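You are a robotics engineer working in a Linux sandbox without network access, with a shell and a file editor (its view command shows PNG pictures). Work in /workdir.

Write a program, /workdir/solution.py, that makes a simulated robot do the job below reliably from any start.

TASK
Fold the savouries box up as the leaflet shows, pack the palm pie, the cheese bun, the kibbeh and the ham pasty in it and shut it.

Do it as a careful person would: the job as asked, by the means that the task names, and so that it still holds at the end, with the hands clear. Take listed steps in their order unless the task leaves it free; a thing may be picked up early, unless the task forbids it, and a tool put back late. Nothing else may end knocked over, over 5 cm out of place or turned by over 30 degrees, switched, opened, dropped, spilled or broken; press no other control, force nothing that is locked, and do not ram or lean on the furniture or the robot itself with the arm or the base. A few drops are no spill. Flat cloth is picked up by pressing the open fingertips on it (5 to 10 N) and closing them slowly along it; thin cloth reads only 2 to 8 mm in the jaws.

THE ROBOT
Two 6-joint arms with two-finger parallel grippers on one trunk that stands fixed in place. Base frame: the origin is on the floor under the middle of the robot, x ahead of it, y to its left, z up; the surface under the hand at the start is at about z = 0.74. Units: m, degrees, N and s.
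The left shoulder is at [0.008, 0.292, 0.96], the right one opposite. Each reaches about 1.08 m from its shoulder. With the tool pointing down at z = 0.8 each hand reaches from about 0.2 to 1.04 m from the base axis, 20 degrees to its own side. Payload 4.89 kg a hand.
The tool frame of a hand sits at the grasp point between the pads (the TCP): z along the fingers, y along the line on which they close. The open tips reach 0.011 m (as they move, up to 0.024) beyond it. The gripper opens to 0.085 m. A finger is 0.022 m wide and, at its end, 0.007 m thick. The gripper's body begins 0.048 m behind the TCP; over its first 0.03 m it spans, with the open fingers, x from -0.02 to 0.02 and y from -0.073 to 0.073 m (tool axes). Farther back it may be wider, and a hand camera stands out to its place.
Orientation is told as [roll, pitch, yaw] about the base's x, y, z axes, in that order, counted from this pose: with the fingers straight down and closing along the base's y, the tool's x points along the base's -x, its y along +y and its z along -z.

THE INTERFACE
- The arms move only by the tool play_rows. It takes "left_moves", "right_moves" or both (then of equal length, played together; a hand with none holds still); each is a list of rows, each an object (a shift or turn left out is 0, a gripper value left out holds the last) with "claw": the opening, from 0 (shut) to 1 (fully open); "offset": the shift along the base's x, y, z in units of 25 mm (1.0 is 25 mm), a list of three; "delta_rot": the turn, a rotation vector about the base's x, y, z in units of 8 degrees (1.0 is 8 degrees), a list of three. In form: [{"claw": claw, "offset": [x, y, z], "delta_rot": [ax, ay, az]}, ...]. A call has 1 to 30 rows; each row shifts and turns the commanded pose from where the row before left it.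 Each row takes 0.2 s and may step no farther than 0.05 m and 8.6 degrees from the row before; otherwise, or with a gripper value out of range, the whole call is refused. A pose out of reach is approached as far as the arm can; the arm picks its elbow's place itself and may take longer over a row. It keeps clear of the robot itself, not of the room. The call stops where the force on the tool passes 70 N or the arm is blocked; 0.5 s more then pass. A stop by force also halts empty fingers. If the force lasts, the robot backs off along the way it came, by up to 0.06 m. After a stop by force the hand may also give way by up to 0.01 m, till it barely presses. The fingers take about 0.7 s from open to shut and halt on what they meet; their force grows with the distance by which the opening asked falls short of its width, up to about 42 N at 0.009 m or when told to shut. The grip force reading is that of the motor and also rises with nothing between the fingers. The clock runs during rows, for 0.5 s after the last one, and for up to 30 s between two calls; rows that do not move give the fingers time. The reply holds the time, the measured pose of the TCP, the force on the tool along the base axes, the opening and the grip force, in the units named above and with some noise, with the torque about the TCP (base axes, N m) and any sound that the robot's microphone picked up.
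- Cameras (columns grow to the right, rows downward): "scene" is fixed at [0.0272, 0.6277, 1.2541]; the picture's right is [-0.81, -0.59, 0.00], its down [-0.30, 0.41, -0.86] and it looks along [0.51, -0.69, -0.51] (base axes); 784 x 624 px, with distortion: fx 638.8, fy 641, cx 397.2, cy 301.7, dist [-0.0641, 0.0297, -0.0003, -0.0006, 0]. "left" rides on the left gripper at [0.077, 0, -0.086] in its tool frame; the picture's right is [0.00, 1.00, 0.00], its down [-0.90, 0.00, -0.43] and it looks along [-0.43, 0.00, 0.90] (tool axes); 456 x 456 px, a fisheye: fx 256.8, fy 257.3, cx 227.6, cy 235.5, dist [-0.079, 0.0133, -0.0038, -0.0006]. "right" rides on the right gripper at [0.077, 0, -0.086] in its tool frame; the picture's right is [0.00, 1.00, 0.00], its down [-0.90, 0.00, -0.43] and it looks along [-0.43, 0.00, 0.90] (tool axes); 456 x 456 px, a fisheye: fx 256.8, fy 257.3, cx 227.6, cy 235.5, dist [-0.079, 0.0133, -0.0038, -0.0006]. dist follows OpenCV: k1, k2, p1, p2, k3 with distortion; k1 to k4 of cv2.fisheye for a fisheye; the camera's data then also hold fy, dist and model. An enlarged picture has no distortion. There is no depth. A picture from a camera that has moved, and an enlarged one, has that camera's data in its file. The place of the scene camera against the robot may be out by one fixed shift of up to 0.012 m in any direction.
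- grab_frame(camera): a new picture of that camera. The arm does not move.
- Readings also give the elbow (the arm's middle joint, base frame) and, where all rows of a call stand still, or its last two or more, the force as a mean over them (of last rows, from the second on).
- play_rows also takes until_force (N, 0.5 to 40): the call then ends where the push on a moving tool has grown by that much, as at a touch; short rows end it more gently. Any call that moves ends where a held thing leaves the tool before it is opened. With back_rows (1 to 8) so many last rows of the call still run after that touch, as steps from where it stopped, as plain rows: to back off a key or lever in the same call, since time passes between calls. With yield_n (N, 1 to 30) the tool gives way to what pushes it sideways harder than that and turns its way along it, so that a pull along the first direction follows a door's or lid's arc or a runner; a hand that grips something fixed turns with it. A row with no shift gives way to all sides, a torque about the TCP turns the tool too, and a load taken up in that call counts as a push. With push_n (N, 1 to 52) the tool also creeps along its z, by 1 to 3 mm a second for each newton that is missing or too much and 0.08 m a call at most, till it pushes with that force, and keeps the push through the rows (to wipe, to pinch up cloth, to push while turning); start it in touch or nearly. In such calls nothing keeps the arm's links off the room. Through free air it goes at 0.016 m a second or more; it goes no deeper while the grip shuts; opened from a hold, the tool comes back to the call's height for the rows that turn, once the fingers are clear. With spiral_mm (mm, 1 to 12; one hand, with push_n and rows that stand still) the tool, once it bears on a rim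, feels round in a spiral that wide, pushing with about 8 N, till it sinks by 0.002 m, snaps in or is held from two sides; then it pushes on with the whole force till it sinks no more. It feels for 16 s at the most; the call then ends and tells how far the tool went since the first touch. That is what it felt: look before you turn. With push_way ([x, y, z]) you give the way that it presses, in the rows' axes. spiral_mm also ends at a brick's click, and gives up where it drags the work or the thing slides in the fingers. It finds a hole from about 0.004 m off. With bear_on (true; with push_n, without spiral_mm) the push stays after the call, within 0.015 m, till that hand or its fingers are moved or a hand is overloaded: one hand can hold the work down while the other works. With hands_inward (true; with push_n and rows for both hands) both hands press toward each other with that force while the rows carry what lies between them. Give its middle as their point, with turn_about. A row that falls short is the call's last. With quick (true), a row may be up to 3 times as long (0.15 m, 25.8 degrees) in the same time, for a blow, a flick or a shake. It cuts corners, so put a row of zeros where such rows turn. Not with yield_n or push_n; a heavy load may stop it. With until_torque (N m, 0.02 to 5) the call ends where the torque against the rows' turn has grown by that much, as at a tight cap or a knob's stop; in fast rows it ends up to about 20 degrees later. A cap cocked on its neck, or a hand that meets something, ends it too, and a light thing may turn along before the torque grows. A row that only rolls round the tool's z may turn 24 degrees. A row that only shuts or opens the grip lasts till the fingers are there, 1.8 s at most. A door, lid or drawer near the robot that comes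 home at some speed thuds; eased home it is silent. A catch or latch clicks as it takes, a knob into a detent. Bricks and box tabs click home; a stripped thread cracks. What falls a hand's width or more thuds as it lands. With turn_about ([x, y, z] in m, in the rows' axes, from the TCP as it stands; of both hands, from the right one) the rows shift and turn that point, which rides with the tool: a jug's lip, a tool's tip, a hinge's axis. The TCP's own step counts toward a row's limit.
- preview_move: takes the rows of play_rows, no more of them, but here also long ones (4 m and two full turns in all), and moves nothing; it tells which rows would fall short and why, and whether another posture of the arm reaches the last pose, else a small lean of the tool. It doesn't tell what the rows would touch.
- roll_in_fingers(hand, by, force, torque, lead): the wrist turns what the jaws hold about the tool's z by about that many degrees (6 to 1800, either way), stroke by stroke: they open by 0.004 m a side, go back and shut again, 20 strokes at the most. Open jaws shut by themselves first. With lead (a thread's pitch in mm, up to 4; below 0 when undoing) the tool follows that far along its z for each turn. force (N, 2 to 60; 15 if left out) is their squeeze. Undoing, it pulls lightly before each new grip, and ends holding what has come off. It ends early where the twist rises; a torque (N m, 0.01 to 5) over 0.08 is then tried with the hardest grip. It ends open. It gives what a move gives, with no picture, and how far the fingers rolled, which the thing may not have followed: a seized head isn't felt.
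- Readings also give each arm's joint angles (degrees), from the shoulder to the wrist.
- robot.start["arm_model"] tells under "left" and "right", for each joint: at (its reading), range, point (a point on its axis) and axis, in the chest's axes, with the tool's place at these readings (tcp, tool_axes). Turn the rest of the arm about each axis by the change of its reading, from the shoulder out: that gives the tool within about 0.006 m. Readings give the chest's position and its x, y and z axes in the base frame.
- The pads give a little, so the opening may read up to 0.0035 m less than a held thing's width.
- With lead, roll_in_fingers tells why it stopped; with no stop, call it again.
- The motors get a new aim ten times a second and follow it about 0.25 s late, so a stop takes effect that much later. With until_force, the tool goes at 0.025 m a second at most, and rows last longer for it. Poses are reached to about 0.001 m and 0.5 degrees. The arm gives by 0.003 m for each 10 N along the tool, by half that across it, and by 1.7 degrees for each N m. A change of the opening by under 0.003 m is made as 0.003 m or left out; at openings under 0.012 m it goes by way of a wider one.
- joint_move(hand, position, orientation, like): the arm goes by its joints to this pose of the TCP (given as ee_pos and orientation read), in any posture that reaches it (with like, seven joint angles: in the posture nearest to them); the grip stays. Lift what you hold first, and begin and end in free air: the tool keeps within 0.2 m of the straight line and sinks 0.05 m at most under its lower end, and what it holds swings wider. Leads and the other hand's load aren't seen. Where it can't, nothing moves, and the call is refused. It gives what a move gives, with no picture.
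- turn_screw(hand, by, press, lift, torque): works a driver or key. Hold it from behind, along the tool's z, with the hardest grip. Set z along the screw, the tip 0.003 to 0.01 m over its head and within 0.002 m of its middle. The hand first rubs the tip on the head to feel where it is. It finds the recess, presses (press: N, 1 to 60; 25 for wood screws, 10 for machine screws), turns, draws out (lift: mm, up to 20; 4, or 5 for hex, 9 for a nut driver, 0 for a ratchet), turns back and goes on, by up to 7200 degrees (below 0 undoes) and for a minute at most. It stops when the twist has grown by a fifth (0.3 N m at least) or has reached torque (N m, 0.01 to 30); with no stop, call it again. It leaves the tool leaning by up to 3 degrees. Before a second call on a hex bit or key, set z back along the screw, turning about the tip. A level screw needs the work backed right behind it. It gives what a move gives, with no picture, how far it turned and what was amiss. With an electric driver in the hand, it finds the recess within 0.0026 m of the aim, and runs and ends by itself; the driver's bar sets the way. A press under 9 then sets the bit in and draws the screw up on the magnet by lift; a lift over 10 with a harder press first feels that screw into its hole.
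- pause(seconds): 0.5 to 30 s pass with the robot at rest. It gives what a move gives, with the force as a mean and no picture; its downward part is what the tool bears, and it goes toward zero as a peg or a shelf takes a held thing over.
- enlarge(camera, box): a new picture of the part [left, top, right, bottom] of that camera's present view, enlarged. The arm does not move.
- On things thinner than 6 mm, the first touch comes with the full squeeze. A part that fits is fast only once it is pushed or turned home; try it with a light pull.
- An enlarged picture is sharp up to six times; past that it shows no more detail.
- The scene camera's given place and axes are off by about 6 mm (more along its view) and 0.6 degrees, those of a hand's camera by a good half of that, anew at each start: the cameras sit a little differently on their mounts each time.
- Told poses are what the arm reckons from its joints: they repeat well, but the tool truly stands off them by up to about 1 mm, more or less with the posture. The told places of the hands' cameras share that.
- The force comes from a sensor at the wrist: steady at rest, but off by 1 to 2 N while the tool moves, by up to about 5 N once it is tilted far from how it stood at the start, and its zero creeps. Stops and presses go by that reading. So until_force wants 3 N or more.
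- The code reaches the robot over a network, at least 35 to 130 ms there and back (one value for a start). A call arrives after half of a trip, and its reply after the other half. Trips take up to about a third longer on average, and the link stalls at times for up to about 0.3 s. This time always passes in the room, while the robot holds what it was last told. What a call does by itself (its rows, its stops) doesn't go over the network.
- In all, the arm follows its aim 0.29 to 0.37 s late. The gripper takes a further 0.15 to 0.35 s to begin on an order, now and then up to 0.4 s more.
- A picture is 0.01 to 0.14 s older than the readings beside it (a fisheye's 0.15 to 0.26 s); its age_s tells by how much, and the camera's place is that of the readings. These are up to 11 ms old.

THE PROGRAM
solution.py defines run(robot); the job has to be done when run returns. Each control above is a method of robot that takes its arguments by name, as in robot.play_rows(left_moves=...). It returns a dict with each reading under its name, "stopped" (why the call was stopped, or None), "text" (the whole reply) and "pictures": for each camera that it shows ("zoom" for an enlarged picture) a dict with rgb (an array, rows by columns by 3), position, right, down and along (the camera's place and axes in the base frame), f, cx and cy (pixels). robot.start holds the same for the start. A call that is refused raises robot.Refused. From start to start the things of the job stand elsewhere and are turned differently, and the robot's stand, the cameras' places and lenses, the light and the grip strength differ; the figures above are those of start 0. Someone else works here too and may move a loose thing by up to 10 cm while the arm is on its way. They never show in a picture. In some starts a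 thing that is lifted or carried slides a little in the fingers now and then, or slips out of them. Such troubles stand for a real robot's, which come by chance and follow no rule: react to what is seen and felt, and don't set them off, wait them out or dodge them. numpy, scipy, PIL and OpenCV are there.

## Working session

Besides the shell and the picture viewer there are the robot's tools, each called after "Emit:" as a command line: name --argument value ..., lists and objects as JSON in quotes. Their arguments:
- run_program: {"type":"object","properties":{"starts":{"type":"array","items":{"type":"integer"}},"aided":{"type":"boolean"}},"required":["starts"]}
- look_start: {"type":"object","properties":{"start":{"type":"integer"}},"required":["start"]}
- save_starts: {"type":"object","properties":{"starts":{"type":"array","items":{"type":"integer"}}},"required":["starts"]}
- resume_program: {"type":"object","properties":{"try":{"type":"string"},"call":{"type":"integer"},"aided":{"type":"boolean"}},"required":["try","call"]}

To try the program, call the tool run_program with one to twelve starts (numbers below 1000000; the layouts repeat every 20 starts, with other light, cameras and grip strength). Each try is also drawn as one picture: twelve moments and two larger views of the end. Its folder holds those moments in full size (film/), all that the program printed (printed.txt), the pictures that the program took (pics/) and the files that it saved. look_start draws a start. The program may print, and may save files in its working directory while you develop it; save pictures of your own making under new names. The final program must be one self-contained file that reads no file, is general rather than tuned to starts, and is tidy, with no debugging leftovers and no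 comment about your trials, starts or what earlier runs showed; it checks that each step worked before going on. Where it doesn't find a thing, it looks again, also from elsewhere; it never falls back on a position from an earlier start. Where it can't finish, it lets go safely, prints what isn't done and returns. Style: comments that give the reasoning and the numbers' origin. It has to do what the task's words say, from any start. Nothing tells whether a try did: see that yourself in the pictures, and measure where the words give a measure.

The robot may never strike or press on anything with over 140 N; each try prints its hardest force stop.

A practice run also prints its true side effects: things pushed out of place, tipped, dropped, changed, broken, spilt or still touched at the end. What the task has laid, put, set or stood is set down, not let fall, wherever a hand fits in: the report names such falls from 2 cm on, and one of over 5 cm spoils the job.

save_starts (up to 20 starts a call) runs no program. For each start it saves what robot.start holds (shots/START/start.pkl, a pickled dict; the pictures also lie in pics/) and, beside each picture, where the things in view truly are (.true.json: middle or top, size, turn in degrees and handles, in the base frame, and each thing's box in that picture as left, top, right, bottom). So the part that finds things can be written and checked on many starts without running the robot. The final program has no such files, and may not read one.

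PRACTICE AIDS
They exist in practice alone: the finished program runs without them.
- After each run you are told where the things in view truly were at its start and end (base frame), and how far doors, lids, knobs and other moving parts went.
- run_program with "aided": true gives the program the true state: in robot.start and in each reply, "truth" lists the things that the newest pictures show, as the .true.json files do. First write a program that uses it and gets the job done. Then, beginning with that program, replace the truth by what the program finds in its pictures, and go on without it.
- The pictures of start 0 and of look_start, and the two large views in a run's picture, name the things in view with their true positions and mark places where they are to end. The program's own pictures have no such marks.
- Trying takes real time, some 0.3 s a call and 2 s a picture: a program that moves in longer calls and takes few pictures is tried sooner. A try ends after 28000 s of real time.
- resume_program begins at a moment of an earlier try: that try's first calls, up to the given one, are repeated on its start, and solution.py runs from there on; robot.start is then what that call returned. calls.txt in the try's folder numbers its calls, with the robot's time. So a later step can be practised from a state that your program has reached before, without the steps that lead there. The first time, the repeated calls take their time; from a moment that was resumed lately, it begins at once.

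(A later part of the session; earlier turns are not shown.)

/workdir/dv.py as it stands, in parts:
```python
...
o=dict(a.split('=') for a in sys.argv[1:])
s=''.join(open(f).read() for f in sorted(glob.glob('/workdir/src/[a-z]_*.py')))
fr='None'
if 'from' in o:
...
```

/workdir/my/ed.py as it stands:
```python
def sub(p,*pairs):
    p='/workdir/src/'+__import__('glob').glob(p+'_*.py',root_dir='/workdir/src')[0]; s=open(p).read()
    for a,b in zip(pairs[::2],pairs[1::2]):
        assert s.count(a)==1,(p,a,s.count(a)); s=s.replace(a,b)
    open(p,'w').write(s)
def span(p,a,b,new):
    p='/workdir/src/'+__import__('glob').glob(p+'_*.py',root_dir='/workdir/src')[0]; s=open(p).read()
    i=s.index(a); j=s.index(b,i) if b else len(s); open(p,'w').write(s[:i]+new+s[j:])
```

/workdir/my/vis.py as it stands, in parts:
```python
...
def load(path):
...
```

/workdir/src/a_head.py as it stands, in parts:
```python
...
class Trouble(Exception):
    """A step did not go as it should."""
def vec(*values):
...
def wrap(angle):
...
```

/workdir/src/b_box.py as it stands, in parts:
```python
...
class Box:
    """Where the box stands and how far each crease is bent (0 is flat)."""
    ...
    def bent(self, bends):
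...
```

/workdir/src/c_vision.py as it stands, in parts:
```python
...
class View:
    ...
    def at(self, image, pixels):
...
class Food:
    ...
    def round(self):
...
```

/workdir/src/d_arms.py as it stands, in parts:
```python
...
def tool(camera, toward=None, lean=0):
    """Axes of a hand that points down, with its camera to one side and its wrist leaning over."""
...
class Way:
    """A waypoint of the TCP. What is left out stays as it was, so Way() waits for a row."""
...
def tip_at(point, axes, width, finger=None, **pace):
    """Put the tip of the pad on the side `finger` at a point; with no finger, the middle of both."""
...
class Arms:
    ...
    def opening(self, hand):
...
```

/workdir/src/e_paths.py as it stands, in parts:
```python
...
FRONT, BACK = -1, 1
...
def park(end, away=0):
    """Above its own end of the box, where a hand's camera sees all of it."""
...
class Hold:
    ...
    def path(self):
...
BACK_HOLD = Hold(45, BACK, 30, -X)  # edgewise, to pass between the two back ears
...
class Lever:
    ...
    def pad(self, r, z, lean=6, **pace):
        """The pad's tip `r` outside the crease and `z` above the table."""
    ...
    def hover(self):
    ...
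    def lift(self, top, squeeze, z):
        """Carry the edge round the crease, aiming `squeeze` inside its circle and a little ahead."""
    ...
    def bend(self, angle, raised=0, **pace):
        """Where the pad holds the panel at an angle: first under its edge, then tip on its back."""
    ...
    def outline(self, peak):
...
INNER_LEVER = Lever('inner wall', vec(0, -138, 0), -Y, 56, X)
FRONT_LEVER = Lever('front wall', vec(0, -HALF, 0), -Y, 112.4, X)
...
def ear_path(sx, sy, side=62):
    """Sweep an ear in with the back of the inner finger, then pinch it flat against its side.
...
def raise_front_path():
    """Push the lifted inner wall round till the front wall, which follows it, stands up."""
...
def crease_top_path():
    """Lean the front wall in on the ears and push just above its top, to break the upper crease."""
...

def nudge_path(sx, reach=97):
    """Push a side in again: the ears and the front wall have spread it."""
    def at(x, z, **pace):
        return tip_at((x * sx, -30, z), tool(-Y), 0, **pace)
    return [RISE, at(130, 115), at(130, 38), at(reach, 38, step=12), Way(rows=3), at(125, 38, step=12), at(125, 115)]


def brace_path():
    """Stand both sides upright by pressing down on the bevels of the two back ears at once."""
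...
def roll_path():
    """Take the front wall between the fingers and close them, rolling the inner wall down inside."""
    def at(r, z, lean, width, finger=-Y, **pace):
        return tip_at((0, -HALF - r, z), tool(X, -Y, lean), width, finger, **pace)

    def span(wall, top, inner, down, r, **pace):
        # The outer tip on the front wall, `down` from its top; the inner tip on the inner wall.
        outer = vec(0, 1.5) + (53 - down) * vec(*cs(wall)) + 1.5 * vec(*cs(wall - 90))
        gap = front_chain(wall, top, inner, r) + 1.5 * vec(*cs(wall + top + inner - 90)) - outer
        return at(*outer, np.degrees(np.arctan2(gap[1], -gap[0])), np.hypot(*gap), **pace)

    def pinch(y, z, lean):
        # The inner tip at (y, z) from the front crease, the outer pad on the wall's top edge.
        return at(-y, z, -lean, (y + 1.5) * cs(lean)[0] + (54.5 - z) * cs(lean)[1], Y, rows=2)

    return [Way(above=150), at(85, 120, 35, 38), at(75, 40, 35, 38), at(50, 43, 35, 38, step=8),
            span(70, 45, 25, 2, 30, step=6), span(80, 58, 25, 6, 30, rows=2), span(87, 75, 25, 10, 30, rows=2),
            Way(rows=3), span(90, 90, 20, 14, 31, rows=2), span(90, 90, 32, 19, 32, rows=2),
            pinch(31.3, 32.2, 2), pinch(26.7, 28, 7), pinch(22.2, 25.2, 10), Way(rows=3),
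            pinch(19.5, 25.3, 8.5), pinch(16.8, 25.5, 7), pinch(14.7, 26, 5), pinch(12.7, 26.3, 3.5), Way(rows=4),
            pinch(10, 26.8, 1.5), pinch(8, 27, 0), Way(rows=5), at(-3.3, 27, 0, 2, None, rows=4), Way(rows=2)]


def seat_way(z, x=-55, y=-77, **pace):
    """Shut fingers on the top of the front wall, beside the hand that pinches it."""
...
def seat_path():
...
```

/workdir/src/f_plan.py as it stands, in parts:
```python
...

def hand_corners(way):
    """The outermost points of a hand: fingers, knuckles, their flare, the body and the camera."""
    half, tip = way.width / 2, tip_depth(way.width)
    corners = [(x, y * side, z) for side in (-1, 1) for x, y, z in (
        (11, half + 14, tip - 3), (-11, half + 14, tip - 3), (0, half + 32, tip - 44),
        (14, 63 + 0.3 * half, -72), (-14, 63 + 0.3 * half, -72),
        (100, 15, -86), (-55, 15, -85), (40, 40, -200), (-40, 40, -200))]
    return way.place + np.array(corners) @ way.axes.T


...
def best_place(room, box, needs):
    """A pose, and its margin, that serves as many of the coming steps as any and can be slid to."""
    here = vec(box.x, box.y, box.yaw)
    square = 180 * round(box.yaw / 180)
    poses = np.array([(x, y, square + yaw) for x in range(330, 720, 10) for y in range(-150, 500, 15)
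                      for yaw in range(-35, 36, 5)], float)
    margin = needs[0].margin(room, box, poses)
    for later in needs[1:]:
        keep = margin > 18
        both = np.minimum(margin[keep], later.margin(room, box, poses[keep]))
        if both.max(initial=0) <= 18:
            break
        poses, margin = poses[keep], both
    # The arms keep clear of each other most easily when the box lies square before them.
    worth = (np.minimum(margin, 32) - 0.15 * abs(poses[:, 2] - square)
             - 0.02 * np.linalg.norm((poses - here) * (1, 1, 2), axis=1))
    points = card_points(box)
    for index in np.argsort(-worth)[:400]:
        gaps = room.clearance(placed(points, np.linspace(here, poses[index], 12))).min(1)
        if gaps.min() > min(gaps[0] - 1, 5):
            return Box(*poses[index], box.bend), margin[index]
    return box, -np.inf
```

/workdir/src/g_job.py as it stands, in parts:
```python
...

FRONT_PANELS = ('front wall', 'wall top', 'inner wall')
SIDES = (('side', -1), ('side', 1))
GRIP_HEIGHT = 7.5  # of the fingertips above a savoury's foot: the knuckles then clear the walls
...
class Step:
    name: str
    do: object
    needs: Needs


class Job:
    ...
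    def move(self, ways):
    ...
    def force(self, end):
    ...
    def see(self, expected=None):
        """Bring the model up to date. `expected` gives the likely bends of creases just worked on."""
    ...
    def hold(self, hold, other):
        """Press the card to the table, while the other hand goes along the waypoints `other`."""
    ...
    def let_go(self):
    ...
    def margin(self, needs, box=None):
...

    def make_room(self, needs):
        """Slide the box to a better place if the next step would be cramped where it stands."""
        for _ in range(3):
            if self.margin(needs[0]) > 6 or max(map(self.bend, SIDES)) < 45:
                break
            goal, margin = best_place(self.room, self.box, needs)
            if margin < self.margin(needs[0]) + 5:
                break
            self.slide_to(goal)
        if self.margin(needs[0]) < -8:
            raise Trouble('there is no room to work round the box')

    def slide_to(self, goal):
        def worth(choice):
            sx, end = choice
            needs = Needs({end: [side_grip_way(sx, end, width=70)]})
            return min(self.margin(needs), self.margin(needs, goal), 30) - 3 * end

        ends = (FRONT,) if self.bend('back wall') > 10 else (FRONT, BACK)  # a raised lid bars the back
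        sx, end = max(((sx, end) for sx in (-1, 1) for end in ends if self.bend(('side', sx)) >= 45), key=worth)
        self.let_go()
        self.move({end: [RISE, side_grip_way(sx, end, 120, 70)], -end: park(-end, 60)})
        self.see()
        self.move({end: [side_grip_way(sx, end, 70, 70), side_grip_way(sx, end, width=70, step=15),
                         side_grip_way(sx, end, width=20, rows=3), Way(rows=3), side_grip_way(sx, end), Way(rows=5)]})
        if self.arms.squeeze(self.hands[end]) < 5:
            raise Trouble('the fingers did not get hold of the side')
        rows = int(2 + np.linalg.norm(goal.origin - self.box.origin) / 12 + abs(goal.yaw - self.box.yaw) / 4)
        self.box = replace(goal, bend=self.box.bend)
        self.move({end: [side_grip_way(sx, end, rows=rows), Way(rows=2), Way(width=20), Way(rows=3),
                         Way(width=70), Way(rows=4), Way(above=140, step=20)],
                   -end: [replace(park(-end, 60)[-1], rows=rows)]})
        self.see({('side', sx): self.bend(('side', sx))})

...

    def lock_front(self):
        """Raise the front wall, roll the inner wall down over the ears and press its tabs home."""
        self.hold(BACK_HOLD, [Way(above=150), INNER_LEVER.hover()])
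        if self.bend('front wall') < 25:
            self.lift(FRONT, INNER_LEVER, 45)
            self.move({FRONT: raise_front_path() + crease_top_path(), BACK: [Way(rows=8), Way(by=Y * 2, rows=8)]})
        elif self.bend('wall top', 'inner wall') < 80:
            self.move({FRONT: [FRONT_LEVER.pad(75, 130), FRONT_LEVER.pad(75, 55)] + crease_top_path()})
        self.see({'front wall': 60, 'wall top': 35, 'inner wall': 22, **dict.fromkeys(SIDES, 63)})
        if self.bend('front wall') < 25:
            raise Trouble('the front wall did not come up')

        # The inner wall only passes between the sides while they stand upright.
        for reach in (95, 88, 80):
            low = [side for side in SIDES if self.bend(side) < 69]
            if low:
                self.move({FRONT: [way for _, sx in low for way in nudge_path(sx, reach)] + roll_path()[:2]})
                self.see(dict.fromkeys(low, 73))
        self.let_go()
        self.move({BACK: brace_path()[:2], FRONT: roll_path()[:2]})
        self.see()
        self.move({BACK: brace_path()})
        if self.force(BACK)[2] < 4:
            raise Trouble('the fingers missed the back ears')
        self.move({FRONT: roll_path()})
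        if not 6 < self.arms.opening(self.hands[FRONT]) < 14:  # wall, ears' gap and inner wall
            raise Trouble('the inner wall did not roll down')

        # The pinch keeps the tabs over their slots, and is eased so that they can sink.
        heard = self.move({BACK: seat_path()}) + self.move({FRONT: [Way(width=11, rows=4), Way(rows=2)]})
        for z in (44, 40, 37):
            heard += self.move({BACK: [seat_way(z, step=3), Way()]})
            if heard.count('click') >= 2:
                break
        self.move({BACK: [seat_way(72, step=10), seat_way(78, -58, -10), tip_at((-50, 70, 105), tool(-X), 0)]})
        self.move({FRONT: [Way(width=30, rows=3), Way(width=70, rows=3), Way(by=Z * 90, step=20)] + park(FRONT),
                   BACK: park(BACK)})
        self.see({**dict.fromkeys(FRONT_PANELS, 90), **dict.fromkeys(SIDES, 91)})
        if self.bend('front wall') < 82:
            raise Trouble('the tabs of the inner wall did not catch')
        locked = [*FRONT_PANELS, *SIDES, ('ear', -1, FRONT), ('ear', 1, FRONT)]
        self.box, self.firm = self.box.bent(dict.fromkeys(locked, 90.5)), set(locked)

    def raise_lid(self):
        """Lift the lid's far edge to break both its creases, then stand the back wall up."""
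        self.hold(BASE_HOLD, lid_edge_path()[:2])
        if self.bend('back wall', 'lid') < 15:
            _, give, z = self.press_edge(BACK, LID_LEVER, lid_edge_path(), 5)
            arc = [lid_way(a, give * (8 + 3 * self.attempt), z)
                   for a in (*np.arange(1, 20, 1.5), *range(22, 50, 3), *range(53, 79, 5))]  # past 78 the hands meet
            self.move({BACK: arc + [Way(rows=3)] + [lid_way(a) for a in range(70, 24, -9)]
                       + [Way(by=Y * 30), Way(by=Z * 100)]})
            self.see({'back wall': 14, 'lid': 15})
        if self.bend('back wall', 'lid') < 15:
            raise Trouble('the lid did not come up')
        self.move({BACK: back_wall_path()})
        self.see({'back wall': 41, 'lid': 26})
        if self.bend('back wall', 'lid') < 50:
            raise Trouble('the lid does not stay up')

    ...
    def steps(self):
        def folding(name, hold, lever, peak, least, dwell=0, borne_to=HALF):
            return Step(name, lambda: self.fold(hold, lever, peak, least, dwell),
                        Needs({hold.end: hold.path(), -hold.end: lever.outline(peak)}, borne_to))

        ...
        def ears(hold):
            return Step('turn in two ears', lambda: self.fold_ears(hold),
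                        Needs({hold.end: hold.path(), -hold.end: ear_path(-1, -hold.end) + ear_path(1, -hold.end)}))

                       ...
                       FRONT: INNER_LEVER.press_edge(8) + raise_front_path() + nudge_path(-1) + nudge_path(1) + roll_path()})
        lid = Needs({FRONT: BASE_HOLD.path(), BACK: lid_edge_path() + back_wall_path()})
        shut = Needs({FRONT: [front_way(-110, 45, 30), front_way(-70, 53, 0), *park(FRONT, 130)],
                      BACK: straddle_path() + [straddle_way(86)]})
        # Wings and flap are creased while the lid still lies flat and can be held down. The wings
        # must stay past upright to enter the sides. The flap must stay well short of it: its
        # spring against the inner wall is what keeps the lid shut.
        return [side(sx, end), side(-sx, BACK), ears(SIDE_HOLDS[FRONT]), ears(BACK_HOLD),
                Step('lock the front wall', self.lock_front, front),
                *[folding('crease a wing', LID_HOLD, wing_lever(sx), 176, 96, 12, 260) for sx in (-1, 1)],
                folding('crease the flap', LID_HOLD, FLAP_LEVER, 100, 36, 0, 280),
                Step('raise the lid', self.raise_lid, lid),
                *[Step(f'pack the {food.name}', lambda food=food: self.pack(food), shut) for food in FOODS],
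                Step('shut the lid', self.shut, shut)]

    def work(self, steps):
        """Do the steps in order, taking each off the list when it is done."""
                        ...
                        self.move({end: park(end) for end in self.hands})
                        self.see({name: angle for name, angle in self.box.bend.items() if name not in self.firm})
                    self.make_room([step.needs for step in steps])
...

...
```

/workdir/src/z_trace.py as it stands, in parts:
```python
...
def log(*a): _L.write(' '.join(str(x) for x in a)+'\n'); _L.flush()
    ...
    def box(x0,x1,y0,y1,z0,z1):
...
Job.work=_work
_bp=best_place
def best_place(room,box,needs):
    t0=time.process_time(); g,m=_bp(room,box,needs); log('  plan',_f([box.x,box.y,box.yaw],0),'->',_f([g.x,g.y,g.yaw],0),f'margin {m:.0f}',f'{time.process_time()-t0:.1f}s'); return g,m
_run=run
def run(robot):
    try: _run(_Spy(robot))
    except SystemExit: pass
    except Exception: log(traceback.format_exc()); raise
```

```bash
cd /workdir && python3 - <<'EOF'
exec(open('my/ed.py').read())
sub('f','''def hand_corners(way):''','''def skew(yaw):
    """How far the box is from lying square before the robot, where the arms cross least."""
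    return abs(wrap(2 * yaw)) / 2


def hand_corners(way):''','''    # The arms keep clear of each other most easily when the box lies square before them.
    worth = (np.minimum(margin, 32) - 0.15 * abs(poses[:, 2] - square)
''','''    worth = (np.minimum(margin, 32) - 0.15 * skew(poses[:, 2])
''')
span('g','    def make_room','    def slide_to','''    def make_room(self, needs):
        """Slide the box to a better place if the next step would be cramped where it stands."""
        def ease(box):
            return min(self.margin(needs[0], box), 2 * (30 - skew(box.yaw)))

        for _ in range(3):
            if ease(self.box) > 6 or max(map(self.bend, SIDES)) < 45:
                break
            goal = best_place(self.room, self.box, needs)
            if ease(goal) < ease(self.box) + 5:
                break
            self.slide_to(goal)
        if self.margin(needs[0]) < -8:
            raise Trouble('there is no room to work round the box')

''')
sub('f','''"""A pose, and its margin, that serves''','''"""A pose that serves''','return Box(*poses[index], box.bend), margin[index]','return Box(*poses[index], box.bend)','return box, -np.inf','return box')
sub('z',"g,m=_bp(room,box,needs);","g=_bp(room,box,needs); m=[round(n.margin(room,g,vec(g.x,g.y,g.yaw)[None])[0]) for n in needs[:-4]];","f'margin {m:.0f}'","m","return g,m","return g",
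"def run(robot):\n","def run(robot):\n    global _FROM\n    c=robot.start['clock']; _FROM=min(_FROMS,key=lambda f:abs(f[3]-c)) if c>1 else None\n")
sub('e','at(-3.3, 27, 0, 2, None, rows=4)','at(-3.3, 27, 0, 5, None, rows=4)','def nudge_path(sx, reach=97)','def nudge_path(sx, reach=88)')
span('g','    def lock_front','    def raise_lid','''    def lock_front(self):
        """Raise the front wall, roll the inner wall down over the ears and press its tabs home."""
        self.hold(BACK_HOLD, [Way(above=150), INNER_LEVER.hover()])
        if self.bend('front wall') < 25:
            self.lift(FRONT, INNER_LEVER, 45)
            self.move({FRONT: raise_front_path() + crease_top_path(), BACK: [Way(rows=8), Way(by=Y * 2, rows=8)]})
        elif self.bend('wall top') < 35:
            self.move({FRONT: [FRONT_LEVER.pad(75, 130), FRONT_LEVER.pad(75, 55)] + crease_top_path()})
        self.see({'front wall': 62, 'wall top': 22, **dict.fromkeys(SIDES, 58)})
        if self.bend('front wall') < 25:
            raise Trouble('the front wall did not come up')

        # The inner wall only passes between the sides while they stand upright.
        for reach in (88, 82):
            low = [side for side in SIDES if self.bend(side) < 66]
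            if low:
                self.move({FRONT: [way for _, sx in low for way in nudge_path(sx, reach)]})
                self.see(dict.fromkeys(low, 71))
        self.let_go()
        self.move({BACK: brace_path()[:2], FRONT: roll_path()[:2]})
        self.see()
        self.move({BACK: brace_path()})
        if self.force(BACK)[2] < 4:
            raise Trouble('the fingers missed the back ears')
        self.move({FRONT: roll_path()})
        if not 6 < self.arms.opening(self.hands[FRONT]) < 12:  # wall, ear and inner wall make 9
            raise Trouble('the inner wall did not roll down')

        # Only the pinch keeps the tabs over their slots, so it stays, and pushes down as well.
        heard = self.move({BACK: seat_path(), FRONT: [Way(rows=20), Way(by=-Z * 6, rows=6)]})
        for z in (45, 41, 38):
            if heard.count('click') < 2 and self.force(BACK)[2] < 55:
                heard += self.move({BACK: [seat_way(z, step=3), Way()], FRONT: [Way(by=-Z * 2)]})
        self.move({FRONT: [Way(width=12, by=Z * 6, rows=4), Way(rows=3)], BACK: [seat_way(45, step=3)]})
        self.move({BACK: [seat_way(72, step=10), seat_way(78, -58, -10), tip_at((-50, 70, 105), tool(-X), 0)]})
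        self.move({FRONT: [Way(width=30, rows=3), Way(width=70, rows=3), Way(by=Z * 90, step=20)] + park(FRONT),
                   BACK: park(BACK)})
        self.see(dict.fromkeys(['front wall', 'wall top', *SIDES], 90))
        if self.bend('front wall') < 82 or self.bend('wall top') < 75:
            raise Trouble('the tabs of the inner wall did not catch')
        self.firm = {'front wall', 'wall top', *SIDES, ('ear', -1, FRONT), ('ear', 1, FRONT)}
        self.box = self.box.bent(dict.fromkeys(self.firm, 89.5))

''')
sub('g',"FRONT_PANELS = ('front wall', 'wall top', 'inner wall')\n","",
"    needs: Needs\n","    needs: Needs\n    creases: tuple = ()  # those that it bends\n",
"hold.end: hold.path(), -hold.end: lever.outline(peak)}, borne_to))","hold.end: hold.path(), -hold.end: lever.outline(peak)}, borne_to), (lever.name,))",
"ear_path(1, -hold.end)}))","ear_path(1, -hold.end)}),\n                        (*SIDES, ('ear', -1, -hold.end), ('ear', 1, -hold.end)))",
"self.lock_front, front)","self.lock_front, front, ('front wall', 'wall top', *SIDES))",
"self.raise_lid, lid)","self.raise_lid, lid, ('back wall', 'lid'))","self.shut, shut)","self.shut, shut, ('back wall', 'lid', 'flap'))",
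"self.see({name: angle for name, angle in self.box.bend.items() if name not in self.firm})","self.see({name: self.bend(name) for name in steps[0].creases})")
s=open('dv.py').read()
a=s.index("fr='None'"); b=s.index('s+=f"')
s=s[:a]+'''F=[]
for x in filter(None,o.get('from','').split(',')):
    r,k,c=x.split(':'); d=glob.glob(f'/workdir/runs/{r}*start{k}')[0]; S=pickle.load(open(d+'/states.pkl','rb'))
    S[int(c)][1]['box'][3].pop('inner wall',None)
    F.append((int(c),S[int(c)],S['first'],[float(l.split()[1]) for l in open(d+'/calls.txt') if l.split()[0]==c][0]))
fr=f"pickle.loads(base64.b64decode({base64.b64encode(pickle.dumps(F))!r}))"
'''+s[b:].replace('_FROM=','_FROMS=')
open('dv.py','w').write(s)
EOF
sed -i 's/^            if s.attempt>=_TRIES.*$//' src/z_trace.py
python3 - <<'EOF'
exec(open('/workdir/my/ed.py').read())
sub('z',"_bp=best_place","""_jback=Job.back_off
def _back(s):
    _jback(s)
    if s.attempt>=_TRIES: log('GIVE UP'); raise SystemExit
Job.back_off=_back
_bp=best_place""")
EOF
./dv.py tries=2 from=046:18:237
```

```text
(no output)
```

Emit:
resume_program --try "046_start18" --call 237 --aided true

```text
start 18: the program ran to its end; ended at 647 s after 125 calls; force stops 0; side effects: pp bun was dropped, not set down; cheese bun was let fall 7 cm into its place; picture: runs/047_start18/film.png
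truly, at the start (base frame, m): savouries box middle [0.595, 0.204, 0.741], turned 62.0 degrees; palm pie middle [0.806, -0.083, 0.758], turned -175.0 degrees; savouries box inside top [0.593, 0.205, 0.743], turned 62.0 degrees; cheese bun middle [0.723, -0.09, 0.758], turned -175.0 degrees; kibbeh middle [0.813, -0.166, 0.758], turned -95.0 degrees; ham pasty middle [0.73, -0.174, 0.755], turned -75.0 degrees; savouries box back wall middle [0.5, 0.255, 0.741], turned to -0.0 degrees (shut 90.0, open 0.0); savouries box right side middle [0.646, 0.299, 0.741], turned to -0.0 degrees (shut 90.0, open 0.0); savouries box right back ear middle [0.552, 0.35, 0.741], turned to 0.0 degrees (shut 90.0, open 0.0); savouries box left side middle [0.543, 0.109, 0.741], turned to -0.0 degrees (shut 90.0, open 0.0); savouries box front wall middle [0.69, 0.152, 0.741], turned to -0.0 degrees (shut 90.0, open 0.0); savouries box left back ear middle [0.449, 0.16, 0.741], turned to 0.0 degrees (shut 90.0, open 0.0); savouries box right front ear middle [0.741, 0.248, 0.741], turned to -0.0 degrees (shut 90.0, open 0.0); savouries box wall top middle [0.716, 0.138, 0.741], turned to 0.0 degrees (shut 90.0, open 0.0); savouries box lid middle [0.409, 0.304, 0.741], turned to -0.0 degrees (shut 90.0, open 0.0); savouries box left front ear middle [0.638, 0.058, 0.741], turned to -0.0 degrees (shut 90.0, open 0.0)
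truly, at the end (base frame, m): savouries box middle [0.542, 0.182, 0.741], turned -6.0 degrees; palm pie middle [0.565, 0.154, 0.757], turned 178.0 degrees; savouries box inside top [0.542, 0.184, 0.743], turned -6.0 degrees; cheese bun middle [0.557, 0.214, 0.757], turned 175.0 degrees; kibbeh middle [0.813, -0.166, 0.758], turned -95.0 degrees; ham pasty middle [0.73, -0.174, 0.755], turned -75.0 degrees; savouries box lid flap middle [0.561, 0.377, 0.926], turned to 44.9 degrees (shut 90.0, open 0.0); savouries box lid middle [0.557, 0.345, 0.839], turned to 23.3 degrees (shut 90.0, open 0.0); savouries box left lid wing middle [0.481, 0.336, 0.852], turned to 95.6 degrees (shut 90.0, open 0.0); savouries box right lid wing middle [0.63, 0.322, 0.852], turned to 96.7 degrees (shut 90.0, open 0.0); savouries box right back ear middle [0.602, 0.255, 0.768], turned to 90.0 degrees (shut 90.0, open 0.0); savouries box wall top middle [0.534, 0.104, 0.795], turned to 88.8 degrees (shut 90.0, open 0.0); savouries box right side middle [0.623, 0.174, 0.768], turned to 89.1 degrees (shut 90.0, open 0.0); savouries box left back ear middle [0.497, 0.266, 0.768], turned to 88.7 degrees (shut 90.0, open 0.0); savouries box back wall middle [0.552, 0.285, 0.757], turned to 36.3 degrees (shut 90.0, open 0.0); savouries box left side middle [0.46, 0.19, 0.768], turned to 89.1 degrees (shut 90.0, open 0.0)
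truly, parts that move: savouries box back wall turns from 90 (shut) to 0 (open) degrees: -0 at the start, -0.3 to 89 on the way, 36.3 at the end; savouries box right side turns from 90 (shut) to 0 (open) degrees: -0 at the start, -0 to 109.2 on the way, 89.1 at the end; savouries box right back ear turns from 90 (shut) to 0 (open) degrees: 0 at the start, -0.5 to 110.2 on the way, 90 at the end; savouries box left side turns from 90 (shut) to 0 (open) degrees: -0 at the start, -0 to 108.4 on the way, 89.1 at the end; savouries box front wall turns from 90 (shut) to 0 (open) degrees: -0 at the start, -0 to 121.6 on the way, 89.5 at the end; savouries box left back ear turns from 90 (shut) to 0 (open) degrees: 0 at the start, -0.5 to 91.2 on the way, 88.7 at the end; savouries box right front ear turns from 90 (shut) to 0 (open) degrees: -0 at the start, -0.5 to 157.6 on the way, 89.6 at the end; savouries box wall top turns from 90 (shut) to 0 (open) degrees: 0 at the start, 0 to 89.7 on the way, 88.8 at the end
pack the palm pie: a move fell short (stopped in row 3 (right hand): the held thing left the tool; the commanded pose is now the measured one)
pack the cheese bun: the cheese bun is not in the hand
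pack the cheese bun: the cheese bun is not in the hand
```

```bash
cd /workdir && wc -l src/* && ls
```

```text
   40 src/a_head.py
  117 src/b_box.py
  356 src/c_vision.py
  153 src/d_arms.py
  274 src/e_paths.py
   92 src/f_plan.py
  483 src/g_job.py
  151 src/z_trace.py
 1666 total
__pycache__
dev
dv.py
lg
mk.sh
my
pics
runs
shots
solution.py
src
start0
```

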